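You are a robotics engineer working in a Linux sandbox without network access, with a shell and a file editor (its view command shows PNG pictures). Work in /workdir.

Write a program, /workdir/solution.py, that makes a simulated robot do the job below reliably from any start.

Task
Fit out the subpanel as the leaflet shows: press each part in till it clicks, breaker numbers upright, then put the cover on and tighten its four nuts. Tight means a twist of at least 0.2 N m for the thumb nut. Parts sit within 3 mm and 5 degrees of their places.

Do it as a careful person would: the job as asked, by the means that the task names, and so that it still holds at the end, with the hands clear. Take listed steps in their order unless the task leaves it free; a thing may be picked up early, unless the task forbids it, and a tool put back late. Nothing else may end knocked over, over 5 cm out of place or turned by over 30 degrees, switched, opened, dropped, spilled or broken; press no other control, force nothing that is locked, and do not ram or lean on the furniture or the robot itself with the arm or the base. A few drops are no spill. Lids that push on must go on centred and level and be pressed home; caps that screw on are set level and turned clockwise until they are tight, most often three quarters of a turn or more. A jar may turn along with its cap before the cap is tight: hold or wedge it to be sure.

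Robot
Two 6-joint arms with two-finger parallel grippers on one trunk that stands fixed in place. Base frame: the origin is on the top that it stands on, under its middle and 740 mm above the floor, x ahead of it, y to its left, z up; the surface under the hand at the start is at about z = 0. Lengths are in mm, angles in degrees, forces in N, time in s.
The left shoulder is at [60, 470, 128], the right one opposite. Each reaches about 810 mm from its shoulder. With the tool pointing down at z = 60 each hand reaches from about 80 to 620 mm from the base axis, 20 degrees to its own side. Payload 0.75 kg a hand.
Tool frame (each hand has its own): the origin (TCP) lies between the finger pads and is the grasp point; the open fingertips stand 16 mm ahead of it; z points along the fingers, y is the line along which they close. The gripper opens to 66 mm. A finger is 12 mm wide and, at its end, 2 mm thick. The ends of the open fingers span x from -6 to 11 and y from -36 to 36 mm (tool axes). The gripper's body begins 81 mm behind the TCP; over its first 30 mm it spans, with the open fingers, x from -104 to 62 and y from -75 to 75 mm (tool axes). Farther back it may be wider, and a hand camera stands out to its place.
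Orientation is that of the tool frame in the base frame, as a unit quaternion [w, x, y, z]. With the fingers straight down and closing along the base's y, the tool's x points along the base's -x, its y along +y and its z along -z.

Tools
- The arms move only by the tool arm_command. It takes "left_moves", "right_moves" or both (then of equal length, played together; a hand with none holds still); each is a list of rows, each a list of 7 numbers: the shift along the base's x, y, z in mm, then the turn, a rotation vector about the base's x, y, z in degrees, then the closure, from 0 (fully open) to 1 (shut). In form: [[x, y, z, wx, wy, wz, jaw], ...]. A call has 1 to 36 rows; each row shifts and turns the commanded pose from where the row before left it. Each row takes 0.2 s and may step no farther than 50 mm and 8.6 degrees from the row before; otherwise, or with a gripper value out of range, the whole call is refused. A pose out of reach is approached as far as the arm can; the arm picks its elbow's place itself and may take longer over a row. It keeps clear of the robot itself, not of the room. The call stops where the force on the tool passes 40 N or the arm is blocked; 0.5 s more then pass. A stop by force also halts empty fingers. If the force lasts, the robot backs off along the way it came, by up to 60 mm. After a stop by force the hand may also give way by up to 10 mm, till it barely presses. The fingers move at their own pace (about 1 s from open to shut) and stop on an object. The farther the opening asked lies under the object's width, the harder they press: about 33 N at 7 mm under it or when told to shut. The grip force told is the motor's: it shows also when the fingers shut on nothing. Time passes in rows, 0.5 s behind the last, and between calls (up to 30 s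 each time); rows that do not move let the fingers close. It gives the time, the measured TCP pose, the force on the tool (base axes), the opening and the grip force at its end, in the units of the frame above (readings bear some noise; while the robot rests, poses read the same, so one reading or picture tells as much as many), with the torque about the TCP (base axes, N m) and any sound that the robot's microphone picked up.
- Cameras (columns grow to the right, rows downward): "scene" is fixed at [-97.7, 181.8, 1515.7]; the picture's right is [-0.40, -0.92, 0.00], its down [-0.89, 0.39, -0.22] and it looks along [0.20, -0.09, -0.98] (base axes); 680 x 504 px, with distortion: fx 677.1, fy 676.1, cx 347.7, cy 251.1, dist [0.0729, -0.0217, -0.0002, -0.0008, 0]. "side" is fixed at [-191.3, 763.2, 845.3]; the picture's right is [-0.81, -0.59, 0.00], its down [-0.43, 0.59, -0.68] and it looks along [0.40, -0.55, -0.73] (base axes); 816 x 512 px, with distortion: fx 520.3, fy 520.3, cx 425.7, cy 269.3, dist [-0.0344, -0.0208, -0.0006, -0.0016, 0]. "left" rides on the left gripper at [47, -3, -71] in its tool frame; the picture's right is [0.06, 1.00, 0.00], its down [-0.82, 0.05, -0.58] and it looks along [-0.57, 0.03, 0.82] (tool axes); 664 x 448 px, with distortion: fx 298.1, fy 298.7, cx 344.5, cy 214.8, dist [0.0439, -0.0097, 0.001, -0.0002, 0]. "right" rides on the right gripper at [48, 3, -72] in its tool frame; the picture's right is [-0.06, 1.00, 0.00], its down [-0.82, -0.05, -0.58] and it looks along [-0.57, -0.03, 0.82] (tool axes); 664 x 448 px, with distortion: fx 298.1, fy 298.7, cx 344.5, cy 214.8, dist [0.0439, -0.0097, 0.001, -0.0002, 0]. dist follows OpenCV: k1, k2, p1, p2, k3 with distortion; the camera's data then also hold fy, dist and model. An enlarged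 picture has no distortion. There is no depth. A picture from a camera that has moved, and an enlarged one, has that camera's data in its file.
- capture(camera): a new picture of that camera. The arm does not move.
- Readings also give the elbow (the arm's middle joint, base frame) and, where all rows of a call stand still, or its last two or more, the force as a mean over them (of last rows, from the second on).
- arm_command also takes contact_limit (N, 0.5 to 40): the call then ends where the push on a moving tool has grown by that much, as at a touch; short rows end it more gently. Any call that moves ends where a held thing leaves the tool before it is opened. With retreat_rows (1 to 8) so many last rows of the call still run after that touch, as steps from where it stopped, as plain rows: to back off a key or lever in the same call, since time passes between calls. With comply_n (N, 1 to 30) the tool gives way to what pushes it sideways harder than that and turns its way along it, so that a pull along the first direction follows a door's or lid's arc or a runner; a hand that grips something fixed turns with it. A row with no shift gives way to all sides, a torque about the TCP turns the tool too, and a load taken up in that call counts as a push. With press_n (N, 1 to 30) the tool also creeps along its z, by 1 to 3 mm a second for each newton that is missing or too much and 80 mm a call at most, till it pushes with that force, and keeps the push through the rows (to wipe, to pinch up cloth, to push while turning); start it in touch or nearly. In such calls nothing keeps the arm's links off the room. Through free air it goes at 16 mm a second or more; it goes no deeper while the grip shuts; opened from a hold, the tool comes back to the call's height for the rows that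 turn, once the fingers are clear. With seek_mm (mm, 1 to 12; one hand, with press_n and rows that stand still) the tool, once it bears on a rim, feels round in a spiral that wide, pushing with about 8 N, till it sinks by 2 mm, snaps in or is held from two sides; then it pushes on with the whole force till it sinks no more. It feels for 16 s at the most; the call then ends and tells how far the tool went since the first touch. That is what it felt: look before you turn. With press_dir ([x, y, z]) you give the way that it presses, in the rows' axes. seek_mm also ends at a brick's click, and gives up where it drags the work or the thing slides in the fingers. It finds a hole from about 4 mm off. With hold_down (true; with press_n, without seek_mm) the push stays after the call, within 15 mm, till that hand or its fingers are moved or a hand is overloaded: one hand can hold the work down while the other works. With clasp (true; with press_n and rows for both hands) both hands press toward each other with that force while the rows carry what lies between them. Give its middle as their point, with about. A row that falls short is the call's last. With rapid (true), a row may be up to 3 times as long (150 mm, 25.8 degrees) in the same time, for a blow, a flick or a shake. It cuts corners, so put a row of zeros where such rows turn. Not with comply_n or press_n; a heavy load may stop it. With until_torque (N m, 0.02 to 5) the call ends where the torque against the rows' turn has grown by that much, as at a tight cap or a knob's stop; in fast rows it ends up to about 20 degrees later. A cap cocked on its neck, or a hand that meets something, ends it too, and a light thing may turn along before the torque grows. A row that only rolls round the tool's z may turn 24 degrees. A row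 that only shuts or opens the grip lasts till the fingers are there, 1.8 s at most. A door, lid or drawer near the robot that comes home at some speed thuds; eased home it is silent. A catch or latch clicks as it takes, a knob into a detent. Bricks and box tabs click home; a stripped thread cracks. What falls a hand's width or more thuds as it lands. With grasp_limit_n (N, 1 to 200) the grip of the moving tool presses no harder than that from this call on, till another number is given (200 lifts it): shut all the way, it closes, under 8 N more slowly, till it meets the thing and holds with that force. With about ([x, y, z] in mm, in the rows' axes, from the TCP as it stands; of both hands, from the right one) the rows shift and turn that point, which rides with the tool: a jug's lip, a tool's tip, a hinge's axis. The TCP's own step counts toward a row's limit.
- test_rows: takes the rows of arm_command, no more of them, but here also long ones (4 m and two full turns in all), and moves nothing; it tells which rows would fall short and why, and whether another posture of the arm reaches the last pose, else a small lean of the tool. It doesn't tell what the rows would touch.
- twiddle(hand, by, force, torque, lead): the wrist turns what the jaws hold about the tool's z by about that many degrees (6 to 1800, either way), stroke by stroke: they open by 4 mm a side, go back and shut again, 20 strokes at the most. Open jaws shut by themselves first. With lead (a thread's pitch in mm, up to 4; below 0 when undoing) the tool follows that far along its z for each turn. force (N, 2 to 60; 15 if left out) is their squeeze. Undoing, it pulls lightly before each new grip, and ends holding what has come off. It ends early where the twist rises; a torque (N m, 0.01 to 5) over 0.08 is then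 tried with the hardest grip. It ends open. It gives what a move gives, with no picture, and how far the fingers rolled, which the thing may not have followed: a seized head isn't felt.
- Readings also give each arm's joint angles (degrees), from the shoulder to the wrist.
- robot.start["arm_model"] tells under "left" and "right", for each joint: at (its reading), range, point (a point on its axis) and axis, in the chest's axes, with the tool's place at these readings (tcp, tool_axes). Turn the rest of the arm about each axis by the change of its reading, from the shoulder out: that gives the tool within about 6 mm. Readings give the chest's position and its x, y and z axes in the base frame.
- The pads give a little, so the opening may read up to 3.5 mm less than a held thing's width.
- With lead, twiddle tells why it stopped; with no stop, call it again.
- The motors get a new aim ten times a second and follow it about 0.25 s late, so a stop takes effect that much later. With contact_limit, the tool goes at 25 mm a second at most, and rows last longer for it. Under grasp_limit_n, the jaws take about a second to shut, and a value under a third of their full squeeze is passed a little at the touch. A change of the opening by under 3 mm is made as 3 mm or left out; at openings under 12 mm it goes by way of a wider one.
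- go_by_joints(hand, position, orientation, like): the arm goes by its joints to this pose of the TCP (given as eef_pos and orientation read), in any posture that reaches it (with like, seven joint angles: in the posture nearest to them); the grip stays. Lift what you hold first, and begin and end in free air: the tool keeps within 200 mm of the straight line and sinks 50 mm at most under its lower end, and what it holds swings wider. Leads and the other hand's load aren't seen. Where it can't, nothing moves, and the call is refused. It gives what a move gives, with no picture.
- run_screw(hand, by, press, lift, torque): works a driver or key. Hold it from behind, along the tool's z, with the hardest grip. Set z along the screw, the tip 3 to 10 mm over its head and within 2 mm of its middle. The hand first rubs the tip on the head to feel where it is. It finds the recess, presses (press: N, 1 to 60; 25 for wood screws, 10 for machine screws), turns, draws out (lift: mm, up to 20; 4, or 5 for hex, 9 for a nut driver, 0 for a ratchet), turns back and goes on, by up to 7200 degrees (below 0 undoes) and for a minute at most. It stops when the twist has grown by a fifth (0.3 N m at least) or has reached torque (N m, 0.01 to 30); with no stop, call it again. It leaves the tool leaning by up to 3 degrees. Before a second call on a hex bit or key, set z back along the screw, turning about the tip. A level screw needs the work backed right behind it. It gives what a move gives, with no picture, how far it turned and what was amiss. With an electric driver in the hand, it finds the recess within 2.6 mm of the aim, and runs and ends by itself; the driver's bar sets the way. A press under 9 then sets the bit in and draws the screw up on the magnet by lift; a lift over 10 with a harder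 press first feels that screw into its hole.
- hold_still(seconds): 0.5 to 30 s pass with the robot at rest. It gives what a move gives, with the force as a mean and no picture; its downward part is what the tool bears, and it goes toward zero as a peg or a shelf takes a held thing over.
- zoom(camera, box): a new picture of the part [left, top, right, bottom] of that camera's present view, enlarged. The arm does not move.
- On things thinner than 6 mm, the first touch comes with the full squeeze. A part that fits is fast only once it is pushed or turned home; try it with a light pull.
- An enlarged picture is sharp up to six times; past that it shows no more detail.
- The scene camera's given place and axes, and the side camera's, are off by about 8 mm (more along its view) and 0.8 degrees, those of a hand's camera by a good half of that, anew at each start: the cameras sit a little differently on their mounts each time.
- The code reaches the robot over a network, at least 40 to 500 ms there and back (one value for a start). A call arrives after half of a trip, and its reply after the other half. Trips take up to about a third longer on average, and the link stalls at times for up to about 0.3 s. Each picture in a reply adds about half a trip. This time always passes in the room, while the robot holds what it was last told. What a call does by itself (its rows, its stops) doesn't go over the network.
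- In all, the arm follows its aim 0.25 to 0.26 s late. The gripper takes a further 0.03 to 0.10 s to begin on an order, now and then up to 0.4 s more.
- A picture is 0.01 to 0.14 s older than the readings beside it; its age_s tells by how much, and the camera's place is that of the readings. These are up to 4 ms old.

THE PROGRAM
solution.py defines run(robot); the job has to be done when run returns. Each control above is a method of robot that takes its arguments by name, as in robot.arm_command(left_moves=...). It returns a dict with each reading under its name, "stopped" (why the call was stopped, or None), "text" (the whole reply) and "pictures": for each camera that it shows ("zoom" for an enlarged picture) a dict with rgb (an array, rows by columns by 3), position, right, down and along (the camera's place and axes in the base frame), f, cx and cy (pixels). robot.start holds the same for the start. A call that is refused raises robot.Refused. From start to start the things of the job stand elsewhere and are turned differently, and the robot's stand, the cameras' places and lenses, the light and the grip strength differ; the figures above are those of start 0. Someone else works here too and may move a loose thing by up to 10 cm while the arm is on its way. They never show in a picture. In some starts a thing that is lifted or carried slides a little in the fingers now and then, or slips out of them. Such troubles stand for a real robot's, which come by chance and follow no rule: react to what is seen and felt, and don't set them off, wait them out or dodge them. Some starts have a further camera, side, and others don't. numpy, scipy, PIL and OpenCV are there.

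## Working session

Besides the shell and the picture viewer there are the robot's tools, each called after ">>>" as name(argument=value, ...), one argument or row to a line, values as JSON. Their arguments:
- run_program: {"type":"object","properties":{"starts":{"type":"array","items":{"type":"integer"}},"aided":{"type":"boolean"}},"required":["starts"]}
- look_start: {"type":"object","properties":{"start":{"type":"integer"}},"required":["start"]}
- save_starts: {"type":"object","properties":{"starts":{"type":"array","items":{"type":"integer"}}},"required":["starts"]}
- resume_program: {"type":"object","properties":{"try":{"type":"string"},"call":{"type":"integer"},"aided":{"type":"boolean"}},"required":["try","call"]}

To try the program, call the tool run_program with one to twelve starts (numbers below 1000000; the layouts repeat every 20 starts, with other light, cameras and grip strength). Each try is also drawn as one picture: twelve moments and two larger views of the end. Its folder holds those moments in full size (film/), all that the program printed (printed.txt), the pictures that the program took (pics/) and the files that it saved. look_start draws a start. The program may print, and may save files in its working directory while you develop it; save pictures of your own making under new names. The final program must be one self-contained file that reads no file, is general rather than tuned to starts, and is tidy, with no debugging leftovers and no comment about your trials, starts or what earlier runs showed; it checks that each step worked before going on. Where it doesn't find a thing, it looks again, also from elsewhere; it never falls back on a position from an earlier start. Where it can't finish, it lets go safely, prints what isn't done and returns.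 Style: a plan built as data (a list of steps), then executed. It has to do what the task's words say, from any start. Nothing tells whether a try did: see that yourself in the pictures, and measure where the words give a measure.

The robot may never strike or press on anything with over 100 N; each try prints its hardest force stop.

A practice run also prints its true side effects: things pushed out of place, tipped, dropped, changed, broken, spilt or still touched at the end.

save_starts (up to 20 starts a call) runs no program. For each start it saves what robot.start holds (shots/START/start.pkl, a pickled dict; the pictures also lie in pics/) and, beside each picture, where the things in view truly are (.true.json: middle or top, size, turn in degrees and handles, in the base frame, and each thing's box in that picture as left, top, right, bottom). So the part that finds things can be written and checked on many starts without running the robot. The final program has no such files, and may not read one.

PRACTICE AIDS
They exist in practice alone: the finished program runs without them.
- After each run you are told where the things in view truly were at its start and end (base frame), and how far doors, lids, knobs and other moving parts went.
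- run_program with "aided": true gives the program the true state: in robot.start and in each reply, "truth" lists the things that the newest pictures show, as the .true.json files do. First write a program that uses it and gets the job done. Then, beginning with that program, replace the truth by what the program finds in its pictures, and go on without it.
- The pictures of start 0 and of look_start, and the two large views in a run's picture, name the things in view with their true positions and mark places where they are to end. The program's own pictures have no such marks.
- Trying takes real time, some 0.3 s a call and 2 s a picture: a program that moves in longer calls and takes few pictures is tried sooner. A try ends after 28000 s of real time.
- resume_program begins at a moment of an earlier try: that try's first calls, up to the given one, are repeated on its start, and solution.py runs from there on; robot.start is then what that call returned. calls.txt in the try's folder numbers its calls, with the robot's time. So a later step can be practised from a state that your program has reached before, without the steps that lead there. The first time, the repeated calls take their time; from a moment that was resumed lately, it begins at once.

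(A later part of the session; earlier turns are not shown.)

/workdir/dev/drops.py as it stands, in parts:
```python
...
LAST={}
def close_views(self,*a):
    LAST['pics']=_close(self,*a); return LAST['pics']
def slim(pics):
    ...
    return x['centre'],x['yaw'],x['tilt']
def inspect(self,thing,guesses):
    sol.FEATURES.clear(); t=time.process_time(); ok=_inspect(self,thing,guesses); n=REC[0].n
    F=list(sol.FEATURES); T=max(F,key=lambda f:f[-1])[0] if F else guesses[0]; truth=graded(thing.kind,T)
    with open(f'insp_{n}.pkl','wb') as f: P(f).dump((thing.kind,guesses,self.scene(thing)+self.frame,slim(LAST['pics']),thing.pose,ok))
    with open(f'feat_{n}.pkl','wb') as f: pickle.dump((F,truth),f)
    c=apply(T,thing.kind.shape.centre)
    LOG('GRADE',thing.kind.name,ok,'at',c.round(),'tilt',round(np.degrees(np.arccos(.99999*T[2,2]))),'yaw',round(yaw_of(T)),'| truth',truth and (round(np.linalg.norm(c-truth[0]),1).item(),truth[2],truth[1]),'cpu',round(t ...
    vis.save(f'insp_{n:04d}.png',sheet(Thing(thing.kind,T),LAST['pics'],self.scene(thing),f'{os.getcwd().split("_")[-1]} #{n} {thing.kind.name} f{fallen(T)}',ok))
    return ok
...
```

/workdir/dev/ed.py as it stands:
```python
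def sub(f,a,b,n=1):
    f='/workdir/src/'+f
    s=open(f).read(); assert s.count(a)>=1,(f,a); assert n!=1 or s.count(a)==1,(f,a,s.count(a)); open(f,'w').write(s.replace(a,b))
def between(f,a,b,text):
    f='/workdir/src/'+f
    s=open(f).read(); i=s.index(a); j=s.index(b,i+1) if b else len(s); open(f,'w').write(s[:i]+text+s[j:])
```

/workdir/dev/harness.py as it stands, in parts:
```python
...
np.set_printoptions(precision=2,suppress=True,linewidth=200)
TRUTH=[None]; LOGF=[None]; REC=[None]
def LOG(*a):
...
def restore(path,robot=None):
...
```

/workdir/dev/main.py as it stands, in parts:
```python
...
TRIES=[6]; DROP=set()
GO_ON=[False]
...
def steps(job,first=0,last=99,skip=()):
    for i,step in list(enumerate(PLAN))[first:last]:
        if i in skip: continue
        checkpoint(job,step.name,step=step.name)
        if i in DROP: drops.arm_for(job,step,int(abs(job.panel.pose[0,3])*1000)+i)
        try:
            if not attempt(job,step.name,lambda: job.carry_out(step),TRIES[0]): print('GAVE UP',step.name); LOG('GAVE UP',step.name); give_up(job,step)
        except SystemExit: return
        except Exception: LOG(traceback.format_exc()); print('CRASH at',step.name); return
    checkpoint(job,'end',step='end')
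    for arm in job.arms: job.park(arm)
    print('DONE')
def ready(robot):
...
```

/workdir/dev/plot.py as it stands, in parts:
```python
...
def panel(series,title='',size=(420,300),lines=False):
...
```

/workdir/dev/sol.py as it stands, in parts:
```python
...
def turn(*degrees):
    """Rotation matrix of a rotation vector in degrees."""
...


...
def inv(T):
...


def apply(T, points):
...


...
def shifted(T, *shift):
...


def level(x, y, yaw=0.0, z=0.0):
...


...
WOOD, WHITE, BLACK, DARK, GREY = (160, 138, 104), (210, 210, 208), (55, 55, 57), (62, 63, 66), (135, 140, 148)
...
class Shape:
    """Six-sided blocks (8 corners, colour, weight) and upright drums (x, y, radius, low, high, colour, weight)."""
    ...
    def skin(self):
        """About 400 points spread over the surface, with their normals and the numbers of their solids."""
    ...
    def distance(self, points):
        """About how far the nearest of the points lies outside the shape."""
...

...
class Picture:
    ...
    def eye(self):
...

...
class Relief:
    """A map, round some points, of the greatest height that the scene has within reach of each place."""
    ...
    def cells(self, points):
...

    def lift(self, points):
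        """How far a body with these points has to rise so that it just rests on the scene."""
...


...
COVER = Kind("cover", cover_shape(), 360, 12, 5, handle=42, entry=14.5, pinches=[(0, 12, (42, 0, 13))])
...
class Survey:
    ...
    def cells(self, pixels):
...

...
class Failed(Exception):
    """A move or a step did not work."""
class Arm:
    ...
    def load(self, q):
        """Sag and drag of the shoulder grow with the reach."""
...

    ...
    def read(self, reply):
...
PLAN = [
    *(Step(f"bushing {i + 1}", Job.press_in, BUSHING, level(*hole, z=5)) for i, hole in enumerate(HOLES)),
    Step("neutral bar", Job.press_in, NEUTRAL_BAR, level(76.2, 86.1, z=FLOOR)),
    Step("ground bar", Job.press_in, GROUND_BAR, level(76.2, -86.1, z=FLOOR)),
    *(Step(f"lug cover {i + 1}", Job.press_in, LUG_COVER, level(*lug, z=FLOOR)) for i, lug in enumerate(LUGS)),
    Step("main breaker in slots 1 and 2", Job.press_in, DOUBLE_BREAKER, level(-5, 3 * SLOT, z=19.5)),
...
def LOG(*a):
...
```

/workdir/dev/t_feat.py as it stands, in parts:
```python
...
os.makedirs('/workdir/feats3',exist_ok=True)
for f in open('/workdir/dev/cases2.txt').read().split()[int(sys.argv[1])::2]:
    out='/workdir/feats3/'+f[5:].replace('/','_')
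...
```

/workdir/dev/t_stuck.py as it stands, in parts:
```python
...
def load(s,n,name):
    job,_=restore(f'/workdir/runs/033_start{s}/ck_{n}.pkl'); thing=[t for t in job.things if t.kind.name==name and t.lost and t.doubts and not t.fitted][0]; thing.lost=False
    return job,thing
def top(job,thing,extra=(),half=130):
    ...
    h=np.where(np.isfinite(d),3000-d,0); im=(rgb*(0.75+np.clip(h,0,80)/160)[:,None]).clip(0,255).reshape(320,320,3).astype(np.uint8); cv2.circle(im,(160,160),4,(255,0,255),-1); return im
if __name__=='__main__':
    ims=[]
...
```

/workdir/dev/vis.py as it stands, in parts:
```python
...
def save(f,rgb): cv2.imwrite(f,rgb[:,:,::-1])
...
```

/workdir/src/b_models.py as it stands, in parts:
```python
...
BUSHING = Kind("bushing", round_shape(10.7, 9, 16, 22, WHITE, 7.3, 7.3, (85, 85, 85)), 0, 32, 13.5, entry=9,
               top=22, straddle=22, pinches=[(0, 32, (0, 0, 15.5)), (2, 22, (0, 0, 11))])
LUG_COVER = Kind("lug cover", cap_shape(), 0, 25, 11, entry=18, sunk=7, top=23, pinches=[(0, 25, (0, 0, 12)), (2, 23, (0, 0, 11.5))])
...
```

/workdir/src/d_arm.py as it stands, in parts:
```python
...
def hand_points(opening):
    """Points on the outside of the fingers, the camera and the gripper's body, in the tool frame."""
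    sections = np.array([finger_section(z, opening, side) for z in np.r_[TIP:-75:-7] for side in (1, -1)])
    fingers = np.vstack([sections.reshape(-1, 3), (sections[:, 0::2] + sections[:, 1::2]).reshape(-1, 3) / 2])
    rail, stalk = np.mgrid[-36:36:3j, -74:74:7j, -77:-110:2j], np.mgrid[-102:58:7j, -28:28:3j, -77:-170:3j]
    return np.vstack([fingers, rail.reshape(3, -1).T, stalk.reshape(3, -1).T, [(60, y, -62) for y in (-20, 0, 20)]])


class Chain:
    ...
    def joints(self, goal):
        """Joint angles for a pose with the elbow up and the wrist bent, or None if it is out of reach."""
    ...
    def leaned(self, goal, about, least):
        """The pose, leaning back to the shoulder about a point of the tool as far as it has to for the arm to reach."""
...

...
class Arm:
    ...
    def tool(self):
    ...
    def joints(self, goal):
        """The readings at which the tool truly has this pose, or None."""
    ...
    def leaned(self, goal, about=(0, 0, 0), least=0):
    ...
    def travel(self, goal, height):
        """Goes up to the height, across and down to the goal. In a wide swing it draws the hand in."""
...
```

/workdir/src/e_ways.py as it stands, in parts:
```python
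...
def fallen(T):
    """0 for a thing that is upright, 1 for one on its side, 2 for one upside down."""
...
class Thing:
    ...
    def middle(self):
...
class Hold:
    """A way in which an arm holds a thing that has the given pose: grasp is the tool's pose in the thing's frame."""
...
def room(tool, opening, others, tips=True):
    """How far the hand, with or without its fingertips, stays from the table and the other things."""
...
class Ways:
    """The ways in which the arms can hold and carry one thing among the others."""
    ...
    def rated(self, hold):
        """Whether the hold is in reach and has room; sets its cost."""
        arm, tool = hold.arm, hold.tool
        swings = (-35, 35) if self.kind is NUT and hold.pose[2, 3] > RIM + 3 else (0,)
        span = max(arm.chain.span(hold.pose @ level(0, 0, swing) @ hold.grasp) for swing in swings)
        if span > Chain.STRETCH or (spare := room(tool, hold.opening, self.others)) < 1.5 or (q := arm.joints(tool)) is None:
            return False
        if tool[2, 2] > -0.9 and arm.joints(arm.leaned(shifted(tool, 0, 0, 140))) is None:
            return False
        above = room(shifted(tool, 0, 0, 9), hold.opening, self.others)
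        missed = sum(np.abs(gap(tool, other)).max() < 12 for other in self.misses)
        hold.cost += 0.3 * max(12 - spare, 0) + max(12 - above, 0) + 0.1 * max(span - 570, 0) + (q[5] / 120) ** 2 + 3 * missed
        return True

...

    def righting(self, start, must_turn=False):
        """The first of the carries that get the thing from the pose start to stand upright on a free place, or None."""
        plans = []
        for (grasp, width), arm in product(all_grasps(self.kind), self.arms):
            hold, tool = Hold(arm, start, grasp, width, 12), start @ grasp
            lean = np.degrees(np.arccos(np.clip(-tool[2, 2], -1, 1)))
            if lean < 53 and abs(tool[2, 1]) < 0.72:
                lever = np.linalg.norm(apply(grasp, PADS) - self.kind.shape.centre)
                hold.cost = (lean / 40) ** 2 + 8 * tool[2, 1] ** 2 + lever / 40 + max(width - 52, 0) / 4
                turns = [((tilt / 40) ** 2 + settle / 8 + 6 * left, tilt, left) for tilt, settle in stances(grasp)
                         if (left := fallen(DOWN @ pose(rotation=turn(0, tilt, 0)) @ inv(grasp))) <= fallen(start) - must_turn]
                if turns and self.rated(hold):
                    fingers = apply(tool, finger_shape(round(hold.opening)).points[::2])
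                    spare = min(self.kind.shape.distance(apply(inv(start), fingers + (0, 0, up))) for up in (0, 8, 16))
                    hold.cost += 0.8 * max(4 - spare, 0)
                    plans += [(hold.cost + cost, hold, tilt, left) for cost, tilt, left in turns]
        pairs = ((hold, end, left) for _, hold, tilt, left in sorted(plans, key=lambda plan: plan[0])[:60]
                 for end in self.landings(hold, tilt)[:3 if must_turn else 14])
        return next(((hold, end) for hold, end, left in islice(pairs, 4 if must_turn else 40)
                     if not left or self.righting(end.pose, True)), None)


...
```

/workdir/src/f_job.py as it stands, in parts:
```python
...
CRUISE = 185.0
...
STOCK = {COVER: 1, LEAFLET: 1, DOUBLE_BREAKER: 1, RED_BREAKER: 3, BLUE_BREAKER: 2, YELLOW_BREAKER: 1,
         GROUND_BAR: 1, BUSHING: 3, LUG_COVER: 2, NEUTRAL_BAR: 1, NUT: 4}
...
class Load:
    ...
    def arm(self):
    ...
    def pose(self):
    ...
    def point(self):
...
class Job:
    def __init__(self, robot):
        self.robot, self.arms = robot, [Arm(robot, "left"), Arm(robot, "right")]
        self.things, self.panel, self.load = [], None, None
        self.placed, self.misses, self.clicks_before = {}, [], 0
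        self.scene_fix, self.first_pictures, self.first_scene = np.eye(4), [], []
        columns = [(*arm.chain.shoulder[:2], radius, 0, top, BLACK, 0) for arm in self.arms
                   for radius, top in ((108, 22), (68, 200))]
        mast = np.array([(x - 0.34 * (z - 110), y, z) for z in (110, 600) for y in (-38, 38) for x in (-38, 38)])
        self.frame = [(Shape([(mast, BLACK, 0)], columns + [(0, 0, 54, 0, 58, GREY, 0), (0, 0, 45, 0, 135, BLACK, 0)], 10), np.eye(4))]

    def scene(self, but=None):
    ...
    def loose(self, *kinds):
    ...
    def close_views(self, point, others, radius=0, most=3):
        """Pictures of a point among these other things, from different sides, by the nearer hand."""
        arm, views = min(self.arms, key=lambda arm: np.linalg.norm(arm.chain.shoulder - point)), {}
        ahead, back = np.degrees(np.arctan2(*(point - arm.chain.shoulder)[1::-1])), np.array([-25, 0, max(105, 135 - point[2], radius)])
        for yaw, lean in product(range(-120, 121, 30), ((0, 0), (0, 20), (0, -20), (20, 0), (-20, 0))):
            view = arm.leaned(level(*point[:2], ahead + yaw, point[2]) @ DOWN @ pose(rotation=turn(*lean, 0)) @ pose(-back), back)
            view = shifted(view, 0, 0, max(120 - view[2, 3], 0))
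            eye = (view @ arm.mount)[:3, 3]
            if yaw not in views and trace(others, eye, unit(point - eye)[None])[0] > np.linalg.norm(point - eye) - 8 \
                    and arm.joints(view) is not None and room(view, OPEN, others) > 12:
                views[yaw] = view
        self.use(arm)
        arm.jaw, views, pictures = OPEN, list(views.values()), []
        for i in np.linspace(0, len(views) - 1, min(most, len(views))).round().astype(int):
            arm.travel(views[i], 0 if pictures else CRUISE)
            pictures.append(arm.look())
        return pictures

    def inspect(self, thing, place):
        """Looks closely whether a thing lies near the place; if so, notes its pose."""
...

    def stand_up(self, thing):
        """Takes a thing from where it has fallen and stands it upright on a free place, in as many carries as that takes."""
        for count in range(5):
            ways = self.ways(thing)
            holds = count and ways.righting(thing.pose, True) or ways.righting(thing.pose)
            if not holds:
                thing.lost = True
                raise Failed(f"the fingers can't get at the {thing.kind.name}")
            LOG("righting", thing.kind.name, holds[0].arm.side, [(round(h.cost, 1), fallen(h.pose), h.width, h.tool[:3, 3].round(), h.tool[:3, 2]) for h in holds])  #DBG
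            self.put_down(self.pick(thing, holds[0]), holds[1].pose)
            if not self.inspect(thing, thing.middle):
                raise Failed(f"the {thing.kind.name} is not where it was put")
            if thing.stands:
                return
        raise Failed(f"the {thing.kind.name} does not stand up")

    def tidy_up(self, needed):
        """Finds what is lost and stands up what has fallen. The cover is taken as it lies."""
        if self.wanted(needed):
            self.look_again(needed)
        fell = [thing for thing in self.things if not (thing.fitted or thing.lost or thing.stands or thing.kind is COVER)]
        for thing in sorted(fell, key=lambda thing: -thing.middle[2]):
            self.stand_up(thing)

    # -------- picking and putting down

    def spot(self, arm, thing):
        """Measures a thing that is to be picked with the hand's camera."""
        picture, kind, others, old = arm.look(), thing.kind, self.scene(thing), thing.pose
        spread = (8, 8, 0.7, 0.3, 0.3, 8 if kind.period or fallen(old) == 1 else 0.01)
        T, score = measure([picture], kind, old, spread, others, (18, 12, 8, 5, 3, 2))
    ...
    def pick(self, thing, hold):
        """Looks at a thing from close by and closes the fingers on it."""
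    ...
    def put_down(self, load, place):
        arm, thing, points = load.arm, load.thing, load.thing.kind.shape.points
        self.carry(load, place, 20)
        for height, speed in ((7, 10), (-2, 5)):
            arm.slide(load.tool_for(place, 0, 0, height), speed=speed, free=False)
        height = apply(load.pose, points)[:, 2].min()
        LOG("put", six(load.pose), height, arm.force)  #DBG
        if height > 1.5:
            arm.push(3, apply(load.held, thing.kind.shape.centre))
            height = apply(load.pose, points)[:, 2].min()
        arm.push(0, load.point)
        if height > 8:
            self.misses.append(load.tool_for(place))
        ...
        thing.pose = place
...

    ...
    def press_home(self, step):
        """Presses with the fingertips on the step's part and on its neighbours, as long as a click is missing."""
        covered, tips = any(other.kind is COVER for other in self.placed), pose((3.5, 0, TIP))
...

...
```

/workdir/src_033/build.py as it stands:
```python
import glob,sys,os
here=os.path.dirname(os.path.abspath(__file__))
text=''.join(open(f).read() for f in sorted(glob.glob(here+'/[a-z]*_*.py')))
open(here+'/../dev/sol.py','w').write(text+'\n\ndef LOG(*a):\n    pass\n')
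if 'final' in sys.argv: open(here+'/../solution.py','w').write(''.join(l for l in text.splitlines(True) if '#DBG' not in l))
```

>>> run_program(
  starts=[0],
)

```text
start 0: the program ran to its end; ended at 200 s after 528 calls; force stops 0; side effects: none; picture: runs/035_start0/film.png
truly, at the start (base frame, mm): panel cover middle [297.0, 490.0, 13.0], turned -90.0 degrees; cable bushing middle [503.0, -80.0, 11.0], turned -121.0 degrees; cable bushing middle [361.0, -99.0, 11.0], turned -86.0 degrees; cable bushing middle [444.0, -204.0, 11.0], turned -82.0 degrees; neutral bar middle [180.0, -375.0, 13.0], turned 20.0 degrees; ground bar middle [294.0, -378.0, 13.0], turned -28.0 degrees; lug cover middle [497.0, -261.0, 12.0], turned -84.0 degrees; lug cover middle [439.0, -294.0, 12.0], turned -85.0 degrees; double breaker middle [318.0, -277.0, 35.0], turned -88.0 degrees; red breaker middle [94.0, -226.0, 35.0], turned -56.0 degrees; blue breaker middle [331.0, -182.0, 35.0], turned -100.0 degrees; yellow breaker middle [154.0, -110.0, 35.0], turned -84.0 degrees; red breaker middle [209.0, -271.0, 35.0], turned -71.0 degrees; red breaker middle [195.0, -182.0, 35.0], turned -119.0 degrees; blue breaker middle [282.0, -114.0, 35.0], turned -90.0 degrees; thumb nut middle [459.0, 332.0, 8.0], turned -85.0 degrees
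truly, at the end (base frame, mm): panel cover middle [297.0, 490.0, 13.0], turned -90.0 degrees; cable bushing middle [503.0, -80.0, 11.0], turned -121.0 degrees; cable bushing middle [361.0, -99.0, 11.0], turned -86.0 degrees; cable bushing middle [444.0, -204.0, 11.0], turned -82.0 degrees; neutral bar middle [180.0, -375.0, 13.0], turned 20.0 degrees; ground bar middle [294.0, -378.0, 13.0], turned -28.0 degrees; lug cover middle [497.0, -261.0, 12.0], turned -84.0 degrees; lug cover middle [439.0, -294.0, 12.0], turned -85.0 degrees; double breaker middle [318.0, -277.0, 35.0], turned -88.0 degrees; red breaker middle [94.0, -226.0, 35.0], turned -56.0 degrees; blue breaker middle [331.0, -182.0, 35.0], turned -100.0 degrees; yellow breaker middle [154.0, -110.0, 35.0], turned -84.0 degrees; red breaker middle [209.0, -271.0, 35.0], turned -71.0 degrees; red breaker middle [195.0, -182.0, 35.0], turned -119.0 degrees; blue breaker middle [282.0, -114.0, 35.0], turned -90.0 degrees; thumb nut middle [459.0, 332.0, 8.0], turned -85.0 degrees
```

```bash
cd /workdir && cat > /tmp/p.py <<'E'
import sys; sys.path.insert(0,'/workdir/dev')
from harness import *
from sol import *
import re,collections
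D=pickle.load(open('/workdir/runs/035_start0/probe.pkl','rb'))
print(collections.Counter(re.sub(r'-?[\d.]+','N',r)[:200] for *_,r in D).most_common(8))
body=np.array(["body" in r for *_,r in D]); other=np.array(['reach' in r and 'body' not in r and 'short' in r for *_,r in D]); d=np.array([x[3] for x in D])
for lo in range(-12,70,8): m=(d>=lo)&(d<lo+8); print(lo,m.sum(),body[m].sum(),other[m].sum())
for (side,T,q,dd,r),b in zip(D,body):
    if b and dd>8: print(side,T[:3,3].round(),T[:3,2],'wrist',apply(T,(0,0,-225)).round(),round(dd),re.findall(r'short by[^)]*',r)[:1])
E
python /tmp/p.py | cut -c1-700 | head -70
```

```text
[('every row is in reach', 410), ('right hand would fall short: row N (row N: joint N at its end (N is at the shoulder); short by N mm and N degrees; another posture of the arm reaches the last pose)', 51), ('left hand would fall short: row N (row N: joint N at its end (N is at the shoulder); short by N mm and N degrees; another posture of the arm reaches the last pose)', 48), ("left hand would fall short: row N (row N: the arm would meet the robot's body; short by N mm and N degrees; another posture of the arm reaches the last pose)", 6), ("right hand would fall short: row N (row N: the arm would meet the robot's body; short by N mm and N degrees; another posture of the arm reaches the last
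-12 46 6 7
-4 41 3 10
4 41 1 6
12 52 0 12
20 56 0 13
28 53 0 13
36 38 0 8
44 51 0 10
52 69 0 9
60 65 0 11
68 8 0 1
left [ 38. 177.  18.] [ 0.61  0.44 -0.66] wrist [-99.  77. 167.] 11 ['short by 64.0 mm and 27.0 degrees; another posture of the arm reaches the last pose']
```

```bash
cd /workdir && cat > /tmp/e3.py <<'E'
import sys; sys.path.insert(0,'/workdir/dev')
from ed import *
sub('d_arm.py','''    rail, stalk = np.mgrid[-36:36:3j, -74:74:7j, -77:-110:2j], np.mgrid[-102:58:7j, -28:28:3j, -77:-170:3j]
    return np.vstack([fingers, rail.reshape(3, -1).T, stalk.reshape(3, -1).T, [(60, y, -62) for y in (-20, 0, 20)]])''',
'''    body = [np.mgrid[-36:36:3j, -74:74:7j, -77:-110:2j], np.mgrid[-102:58:7j, -28:28:3j, -77:-170:3j],
            np.mgrid[-45:45:3j, -45:45:3j, -200:-260:2j], np.mgrid[60:61, -20:20:3j, -62:-61]]
    return np.vstack([fingers, *(block.reshape(3, -1).T for block in body)])''')
sub('d_arm.py','''"""Points on the outside of the fingers, the camera and the gripper's body, in the tool frame."""''','''"""Points on the outside of the fingers, their rail, the gripper's body, the wrist and the camera, in the tool frame."""''')
sub('f_job.py','''for y in (-38, 38) for x in (-38, 38)])''','''for y in (-45, 45) for x in (-45, 45)])''')
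sub('f_job.py','''            arm.travel(views[i], 0 if pictures else CRUISE)''','''            arm.travel(views[i], 260 if point[0] < 170 else 0 if pictures else CRUISE)  # higher up, the mast leans away''')
sub('e_ways.py','''        if tool[2, 2] > -0.9 and arm.joints(arm.leaned(shifted(tool, 0, 0, 140))) is None:
            return False
''','''        raised = shifted(tool, 0, 0, 140)
        if tool[2, 2] > -0.9 and arm.joints(arm.leaned(raised)) is None or room(raised, hold.opening, self.others) < 0:
            return False
''')
E
python /tmp/e3.py; python src/build.py; cd dev; sed -i 's/t.lost and t.doubts and/t.lost and t.__dict__.get("doubts") and/' t_stuck.py; python t_stuck.py
```

```text
0 273 ground bar [ 321. -218.   13.] stands True grasps/room/reach/both [224   0 101   0] best room -0.7 righting False
14 88 bushing [265. -73.  14.] stands False grasps/room/reach/both [296   0 182   0] best room -0.6 righting False
14 262 neutral bar [377. 183.  27.] stands False grasps/room/reach/both [164   0  83   0] best room 0.9 righting False
14 467 lug cover [128.  -6.  12.] stands False grasps/room/reach/both [272   8 204   7] best room 5.5 righting True
14 760 lug cover [387.  59.  26.] stands False grasps/room/reach/both [276   0 129   0] best room -0.5 righting False
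3 94 bushing [382. -85.  16.] stands False grasps/room/reach/both [304   0 138   0] best room -1.9 righting False
3 350 ground bar [350. -89.   9.] stands False grasps/room/reach/both [172   0  89   0] best room -1.6 righting False
3 789 double breaker [ 30. -76.  38.] stands False grasps/room/reach/both [264  12 236   1] best room 17.6 righting False
6 463 lug cover [484.  75.  12.] stands False grasps/room/reach/both [276  28  76   1] best room 1.6 righting True
17 1051 blue breaker [188. 185.  41.] stands False grasps/room/reach/both [220   0 134   0] best room -0.6 righting False
```

```bash
cd /workdir && cat > /tmp/e4.py <<'E'
import sys; sys.path.insert(0,'/workdir/dev')
from ed import *
between('f_job.py','    def stand_up(self','    def tidy_up(self','''    def stand_up(self, thing):
        """Takes a thing from where it has fallen and stands it upright on a free place, in as many carries as that takes."""
        carried = False
        for _ in range(7):
            ways = self.ways(thing)
            holds = carried and ways.righting(thing.pose, True) or ways.righting(thing.pose) or ways.righting(thing.pose, slack=7)
            if holds:
                LOG("righting", thing.kind.name, holds[0].arm.side, [(round(h.cost, 1), fallen(h.pose), h.width, h.slack, h.tool[:3, 3].round(), h.tool[:3, 2]) for h in holds])  #DBG
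                self.put_down(self.pick(thing, holds[0]), holds[1].pose)
            else:
                self.make_room(thing)
            if not self.inspect(thing, thing.middle):
                raise Failed(f"the {thing.kind.name} is not where it was left")
            carried = bool(holds)
            if carried and thing.stands:
                return
        raise Failed(f"the {thing.kind.name} does not stand up")

    def make_room(self, thing):
        """Moves the nearest loose neighbour of a thing away."""
        apart = {other: other.kind.shape.distance(apply(inv(other.pose) @ thing.pose, thing.kind.shape.points))
                 for other in self.loose(*STOCK) if other is not thing and other.kind is not COVER}
        for other in sorted(apart, key=apart.get):
            if apart[other] < 45 and (holds := self.ways(other).righting(other.pose)):
                LOG("making room", other.kind.name, other.middle)  #DBG
                return self.put_down(self.pick(other, holds[0]), holds[1].pose)
        thing.lost = True
        raise Failed(f"the fingers can't get at the {thing.kind.name}")

''')
sub('e_ways.py','def righting(self, start, must_turn=False):','def righting(self, start, must_turn=False, slack=12):')
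sub('e_ways.py','Hold(arm, start, grasp, width, 12)','Hold(arm, start, grasp, width, slack)')
E
python /tmp/e4.py; python src/build.py; cat > dev/t_stuck2.py <<'E'
"""random flat resting poses in and round the panel: how many have a plan"""
from t_stuck import *
import glob
def ck(run,name):
    n=[l.split()[0][1:] for l in open(f'/workdir/runs/{run}/log.txt') if 'checkpoint '+name in l][0]
    job,_=restore(f'/workdir/runs/{run}/ck_{n}.pkl'); fresh=Job.__new__(Job)
    cols=[(*a.chain.shoulder[:2],r,0,t,BLACK,0) for a in job.arms for r,t in ((108,22),(68,200))]
    mast=np.array([(x-0.34*(z-110),y,z) for z in (110,600) for y in (-45,45) for x in (-45,45)])
    job.frame=[(Shape([(mast,BLACK,0)],cols+[(0,0,54,0,58,GREY,0),(0,0,45,0,135,BLACK,0)],10),np.eye(4))]
    return job
def samples(seed,count):
    rng=np.random.default_rng(seed)
    while count:
        step=PLAN[rng.choice([0,1,2,3,4,5,6,7,8,10,12,13,15,17])]; run='031_start%d'%rng.choice([50,51,54,55,56,57,59]); job=ck(run,step.name); kind=step.kind
        thing=job.loose(kind)[0]; seat=(job.panel.pose@step.seat)[:2,3]; home=thing.pose[:2,3]
        for _ in range(200):
            faces=[(0,0,0),(90,0,0),(180,0,0)]+([(-90,0,0),(0,90,0),(0,-90,0),(0,90,0),(0,-90,0)] if kind.period else [(90,0,0)])
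            xy=seat+(home-seat)*rng.uniform(0,.5)+rng.normal(size=2)*45; f=faces[rng.integers(len(faces))]
            T=level(*xy,rng.uniform(0,360))@pose(rotation=turn(f))@pose(-kind.shape.centre)
            P=apply(T,kind.shape.skin[0]); R=Relief(job.scene(thing)+job.frame,P,2); c=R.cells(P); H=R.heights[c[:,0],c[:,1]]
            if np.ptp(H)>6 or H.max()>85: continue
            thing.pose=shifted(T,0,0,R.lift(P)); count-=1; yield run,job,thing; break
if __name__=='__main__':
    ims=[]; out=[]
    for run,job,thing in samples(int(sys.argv[1]),int(sys.argv[2])):
        t=time.time(); ways=job.ways(thing); how='ok' if ways.righting(thing.pose) else 'narrow' if ways.righting(thing.pose,slack=7) else None
        if not how:
            fixed=[(o.kind.shape,o.pose) for o in job.things if o.fitted or o.kind is COVER]
            how='neighbour' if Ways(thing,job.arms,fixed+job.frame,[]).righting(thing.pose,slack=7) else 'STUCK'
        inside=(np.abs(apply(inv(job.panel.pose),thing.middle)[:2])<(118,148)).all()
        out.append((how,inside,time.time()-t))
        if how=='STUCK':
            im=top(job,thing); cv2.putText(im,f'{len(out)} {thing.kind.name} f{fallen(thing.pose)} x{thing.middle[0]:.0f}',(3,14),0,.5,(255,255,255),1); ims.append(im)
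            with open(f'/tmp/stuck_{sys.argv[1]}_{len(out)}_0.pkl','wb') as f: P(f).dump((job,thing))
    import collections; print(collections.Counter(o[:2] for o in out),'time',np.percentile([o[2] for o in out],(50,90,100)))
    ims+=[np.zeros((320,320,3),np.uint8)]*(-len(ims)%5)
    vis.save(f'/tmp/stuck{sys.argv[1]}.png',np.vstack([np.hstack(ims[i:i+5]) for i in range(0,len(ims),5)]))
E
cd dev; (python t_stuck2.py 1 70 > /tmp/s1 2>&1 &) ; python t_stuck2.py 2 70; sleep 20; cat /tmp/s1
```

```text
Counter({('ok', np.False_): 45, ('ok', np.True_): 19, ('STUCK', np.False_): 4, ('STUCK', np.True_): 2}) time [3.07 4.54 6.99]
Counter({('ok', np.False_): 42, ('ok', np.True_): 24, ('STUCK', np.True_): 2, ('STUCK', np.False_): 1, ('narrow', np.False_): 1}) time [3.11 4.87 6.72]
```

```bash
cd /tmp && python -c "
import cv2,numpy as np
cv2.imwrite('/tmp/stuck.png',np.vstack([cv2.imread('/tmp/stuck1.png'),cv2.imread('/tmp/stuck2.png')]))"
```

```text
(no output)
```

View /tmp/stuck.png

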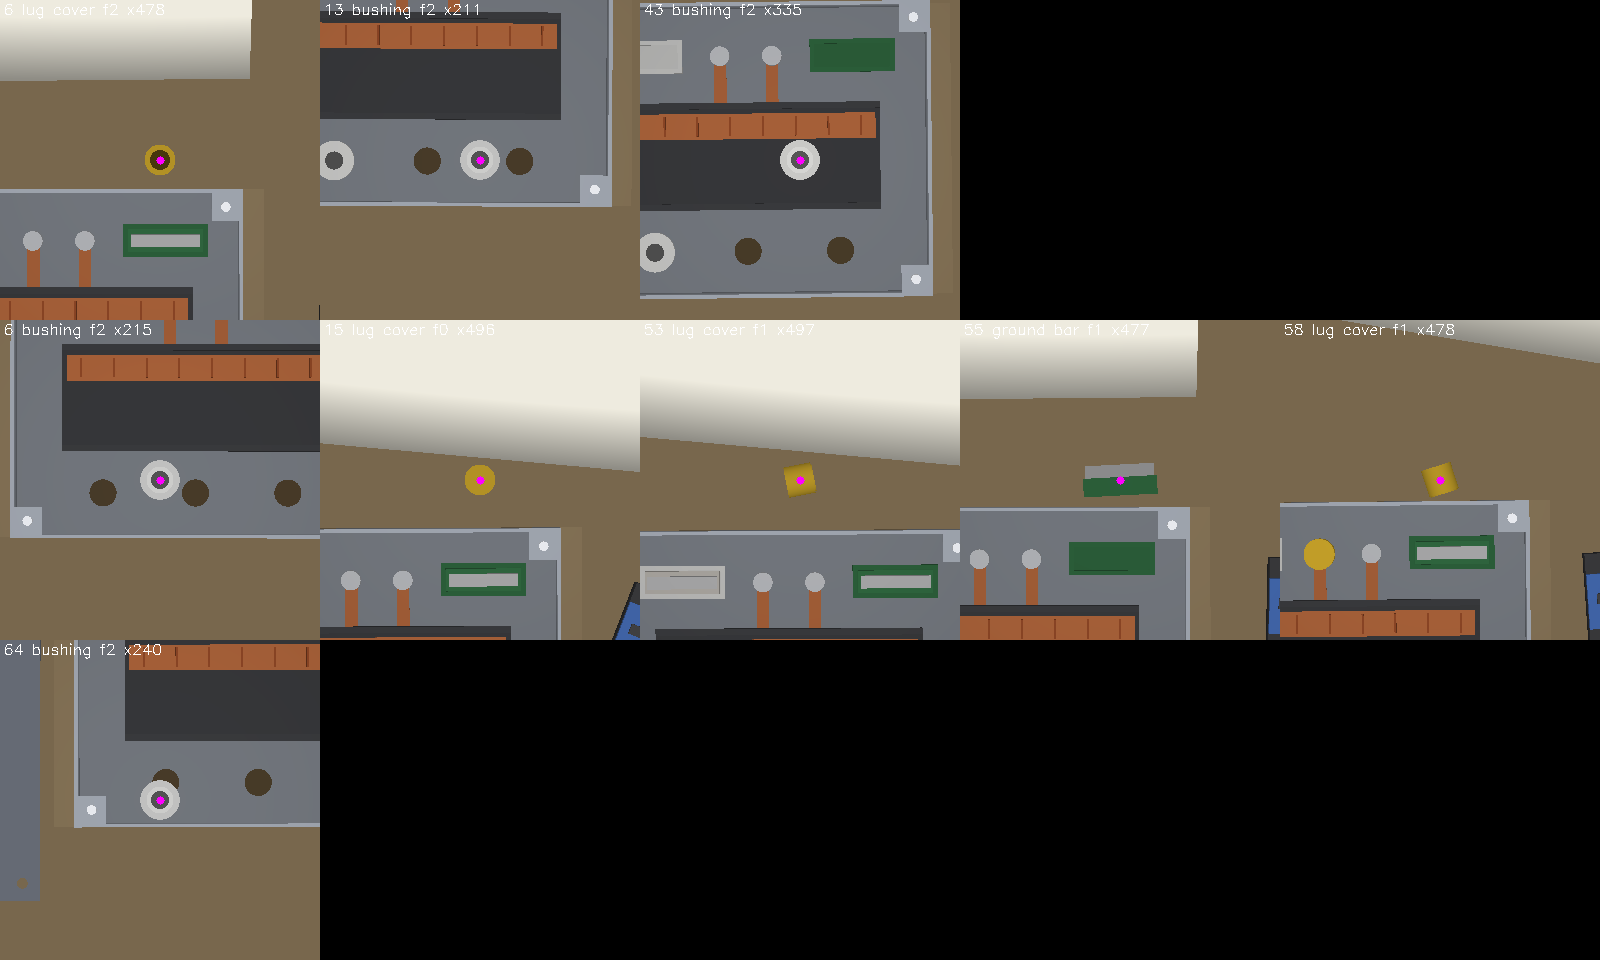

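```bash
cd /workdir && python - <<'E'
import sys; sys.path.insert(0,'/workdir/dev')
from ed import *
sub('b_models.py','pinches=[(0, 32, (0, 0, 15.5)), (2, 22, (0, 0, 11))])','pinches=[(0, 32, (0, 0, 15.5)), (0, 32, (0, 0, 13)), (2, 22, (0, 0, 11))])')
E
grep -h "FAILED" runs/033_start*/log.txt | sed 's/^#[0-9]* FAILED//; s/(row.*//' | grep -v "on purpose\|get at" | sed 's/ in slots\? [0-9]\( and 2\)\?//' | sort | uniq -c | sort -rn | cut -c1-150; grep -n -B14 "something lies" runs/033_start9/log.txt | grep -v "settle\|reset" | cut -c1-330 | head -40
```

```text
      5  yellow breaker the fingers missed the yellow breaker
      5  main breaker no double breaker in sight
      5  blue breaker left hand out of reach, approached as far as the arm can: row 1 
      4  yellow breaker left hand out of reach, approached as far as the arm can: row 1 
      3  yellow breaker no yellow breaker in sight
      3  lug cover 1 the fingers missed the lug cover
      3  blue breaker right hand out of reach, approached as far as the arm can: row 10 
      2  red breaker left hand out of reach, approached as far as the arm can: row 1 
      2  neutral bar the fingers missed the neutral bar
      2  main breaker the fingers missed the double breaker
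      2  lug cover 2 the lug cover is not where it was
      2  bushing 2 the fingers missed the bushing
      1  yellow breaker the yellow breaker is not where it was
      1  yellow breaker the left hand lost what it held
      1  yellow breaker left hand out of reach, approached as far as the arm can: row 2 
      1  red breaker the right hand lost what it held
      1  red breaker the red breaker is not where it was
      1  red breaker the fingers missed the red breaker
      1  red breaker left hand out of reach, approached as far as the arm can: row 13 
      1  neutral bar something lies where the neutral bar was to be put
      1  lug cover 2 the lug cover does not stand up
      1  lug cover 2 the fingers missed the lug cover
      1  lug cover 1 the right hand lost what it held
      1  lug cover 1 the lug cover does not go into its place
      1  bushing 2 the right hand lost what it held
      1  blue breaker the blue breaker is not where it was
      1  blue breaker something lies where the blue breaker was to be put
117-#201 lost ['neutral bar']
118-#201 lead neutral bar 0.48 [394.53 109.92  22.  ]
119-#207 identify neutral bar True [0.   0.78 0.97 0.04 0.   0.   0.25 1.45]
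120-#207 found [386.85 110.23  25.17] [-0.55 -0.01 -0.84] [-0.84 -0.    0.55] False
121-#207 GRADE neutral bar True at [387. 110.  25.] tilt 147 yaw -180 | truth (4.8, 132, 90.0) cpu 39
122-#207 righting neutral bar left [(np.float64(12.7), 2, 60, array([383., 110.,  38.]), array([ 0.73,  0.  , -0.69])), (np.float64(1.2), 1, 60, array([148., 108.,  19.]), array([-0.15,  0.09, -0.98]))]
124-#210 spot neutral bar 0.56 0.95 [ 1.72 -1.17 -0.04 -0.   -0.02  0.49]
127-#214 gripped neutral bar 59.0 [-0.29 -0.91  0.12  0.08  0.1   0.18]
128-#215 standing 0.62 [0. 0. 0. 0. 0. 0.] [-2.23  0.17 -1.52 -0.2   5.41 -0.09]
129-#217 hold neutral bar 0.38 0.45 [ 0.05  0.01  0.09 -0.06  0.76  0.05]
130-#219 put [151.78 105.66  18.21 -23.69 -88.02 -23.56] 9.03 [ 0.8  5.6 28.4]
131:#221 FAILED neutral bar something lies where the neutral bar was to be put
--
547-#981 lost ['blue breaker']
548-#981 lead blue breaker 0.95 [266.5  135.66  36.46]
549-#987 identify blue breaker True [0.   0.4  0.94 0.01 0.   1.79 1.17 1.01]
550-#987 found [271.53 127.64  51.69] [-0.39 -0.61 -0.69] [ 0.08 -0.77  0.63] False
551-#987 GRADE blue breaker True at [272. 128.  52.] tilt 134 yaw -84 | truth (8.2, 139, 173.0) cpu 53
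552-#987 righting blue breaker right [(np.float64(9.2), 1, 46, array([283.,  99.,  87.]), array([-0.08,  0.77, -0.63])), (np.float64(0.2), 1, 46, array([ 389., -320.,   83.]), array([-0., -0., -1.]))]
554-#991 spot blue breaker 0.44 0.87 [ 2.08 -8.63  0.18 -0.01  0.03 -0.83]
557-#995 gripped blue breaker 45.2 [ 0.39 -1.8  -0.2   0.09  0.08  0.09]
558-#996 standing 0.4 [0. 0. 0. 0. 0. 0.] [0. 0. 0. 0. 0. 0.]
559-#998 hold blue breaker 0.37 7.61 [ 0.17 -0.86 -2.34  0.51 -5.45 -1.48]
560-#1000 put [ 381.8  -295.51   47.33   90.52  -54.63   91.77] 8.58 [-1.4  2.5 17.3]
561:#1002 FAILED blue breaker in slot 4 something lies where the blue breaker was to be put
```

```bash
cd /workdir && python - <<'E'
import sys; sys.path.insert(0,'/workdir/dev')
from ed import *
sub('f_job.py','        if height > 8:','        if height > 12:')
s=open('dev/drops.py').read()
s=s.replace("def close_views(self,*a):\n    LAST['pics']=_close(self,*a)","def close_views(self,*a,**k):\n    LAST['pics']=_close(self,*a,**k)")
s=s.replace("def inspect(self,thing,guesses):","def inspect(self,thing,place):").replace("ok=_inspect(self,thing,guesses)","ok=_inspect(self,thing,place)")
s=s.replace("T=max(F,key=lambda f:f[-1])[0] if F else guesses[0]","T=thing.pose if ok else max(F,key=lambda f:f[-1])[0] if F else pose(place)")
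s=s.replace("(thing.kind,guesses,self.scene","(thing.kind,place,self.scene").replace(",'cpu',",",'ev',np.array([f[1] for f in F[:3]])*10,'cpu',")
open('dev/drops.py','w').write(s)
s=open('dev/harness.py').read()
s=s.replace("            s.n+=1\n","            s.n+=1\n            if r.get('time_s',0)>CAP[0]: LOG('TIME CAP'); raise SystemExit\n").replace("TRUTH=[None];","CAP=[4000]; TRUTH=[None];")
open('dev/harness.py','w').write(s)
E
python src/build.py; cat > dev/stub_drops.py <<'E'
import sys,os; sys.path.insert(0,'/workdir/dev')
import main, harness
def run(robot):
    n=int(os.getcwd().split('start')[-1])
    main.TRIES[0]=5; main.GO_ON[0]=True; harness.CAP[0]=2200
    main.DROP.update(range(19))
    main.steps(main.ready(robot),*((14,17) if n%2 else (7,11)))
E
cp dev/stub_drops.py solution.py
```

```text
(no output)
```

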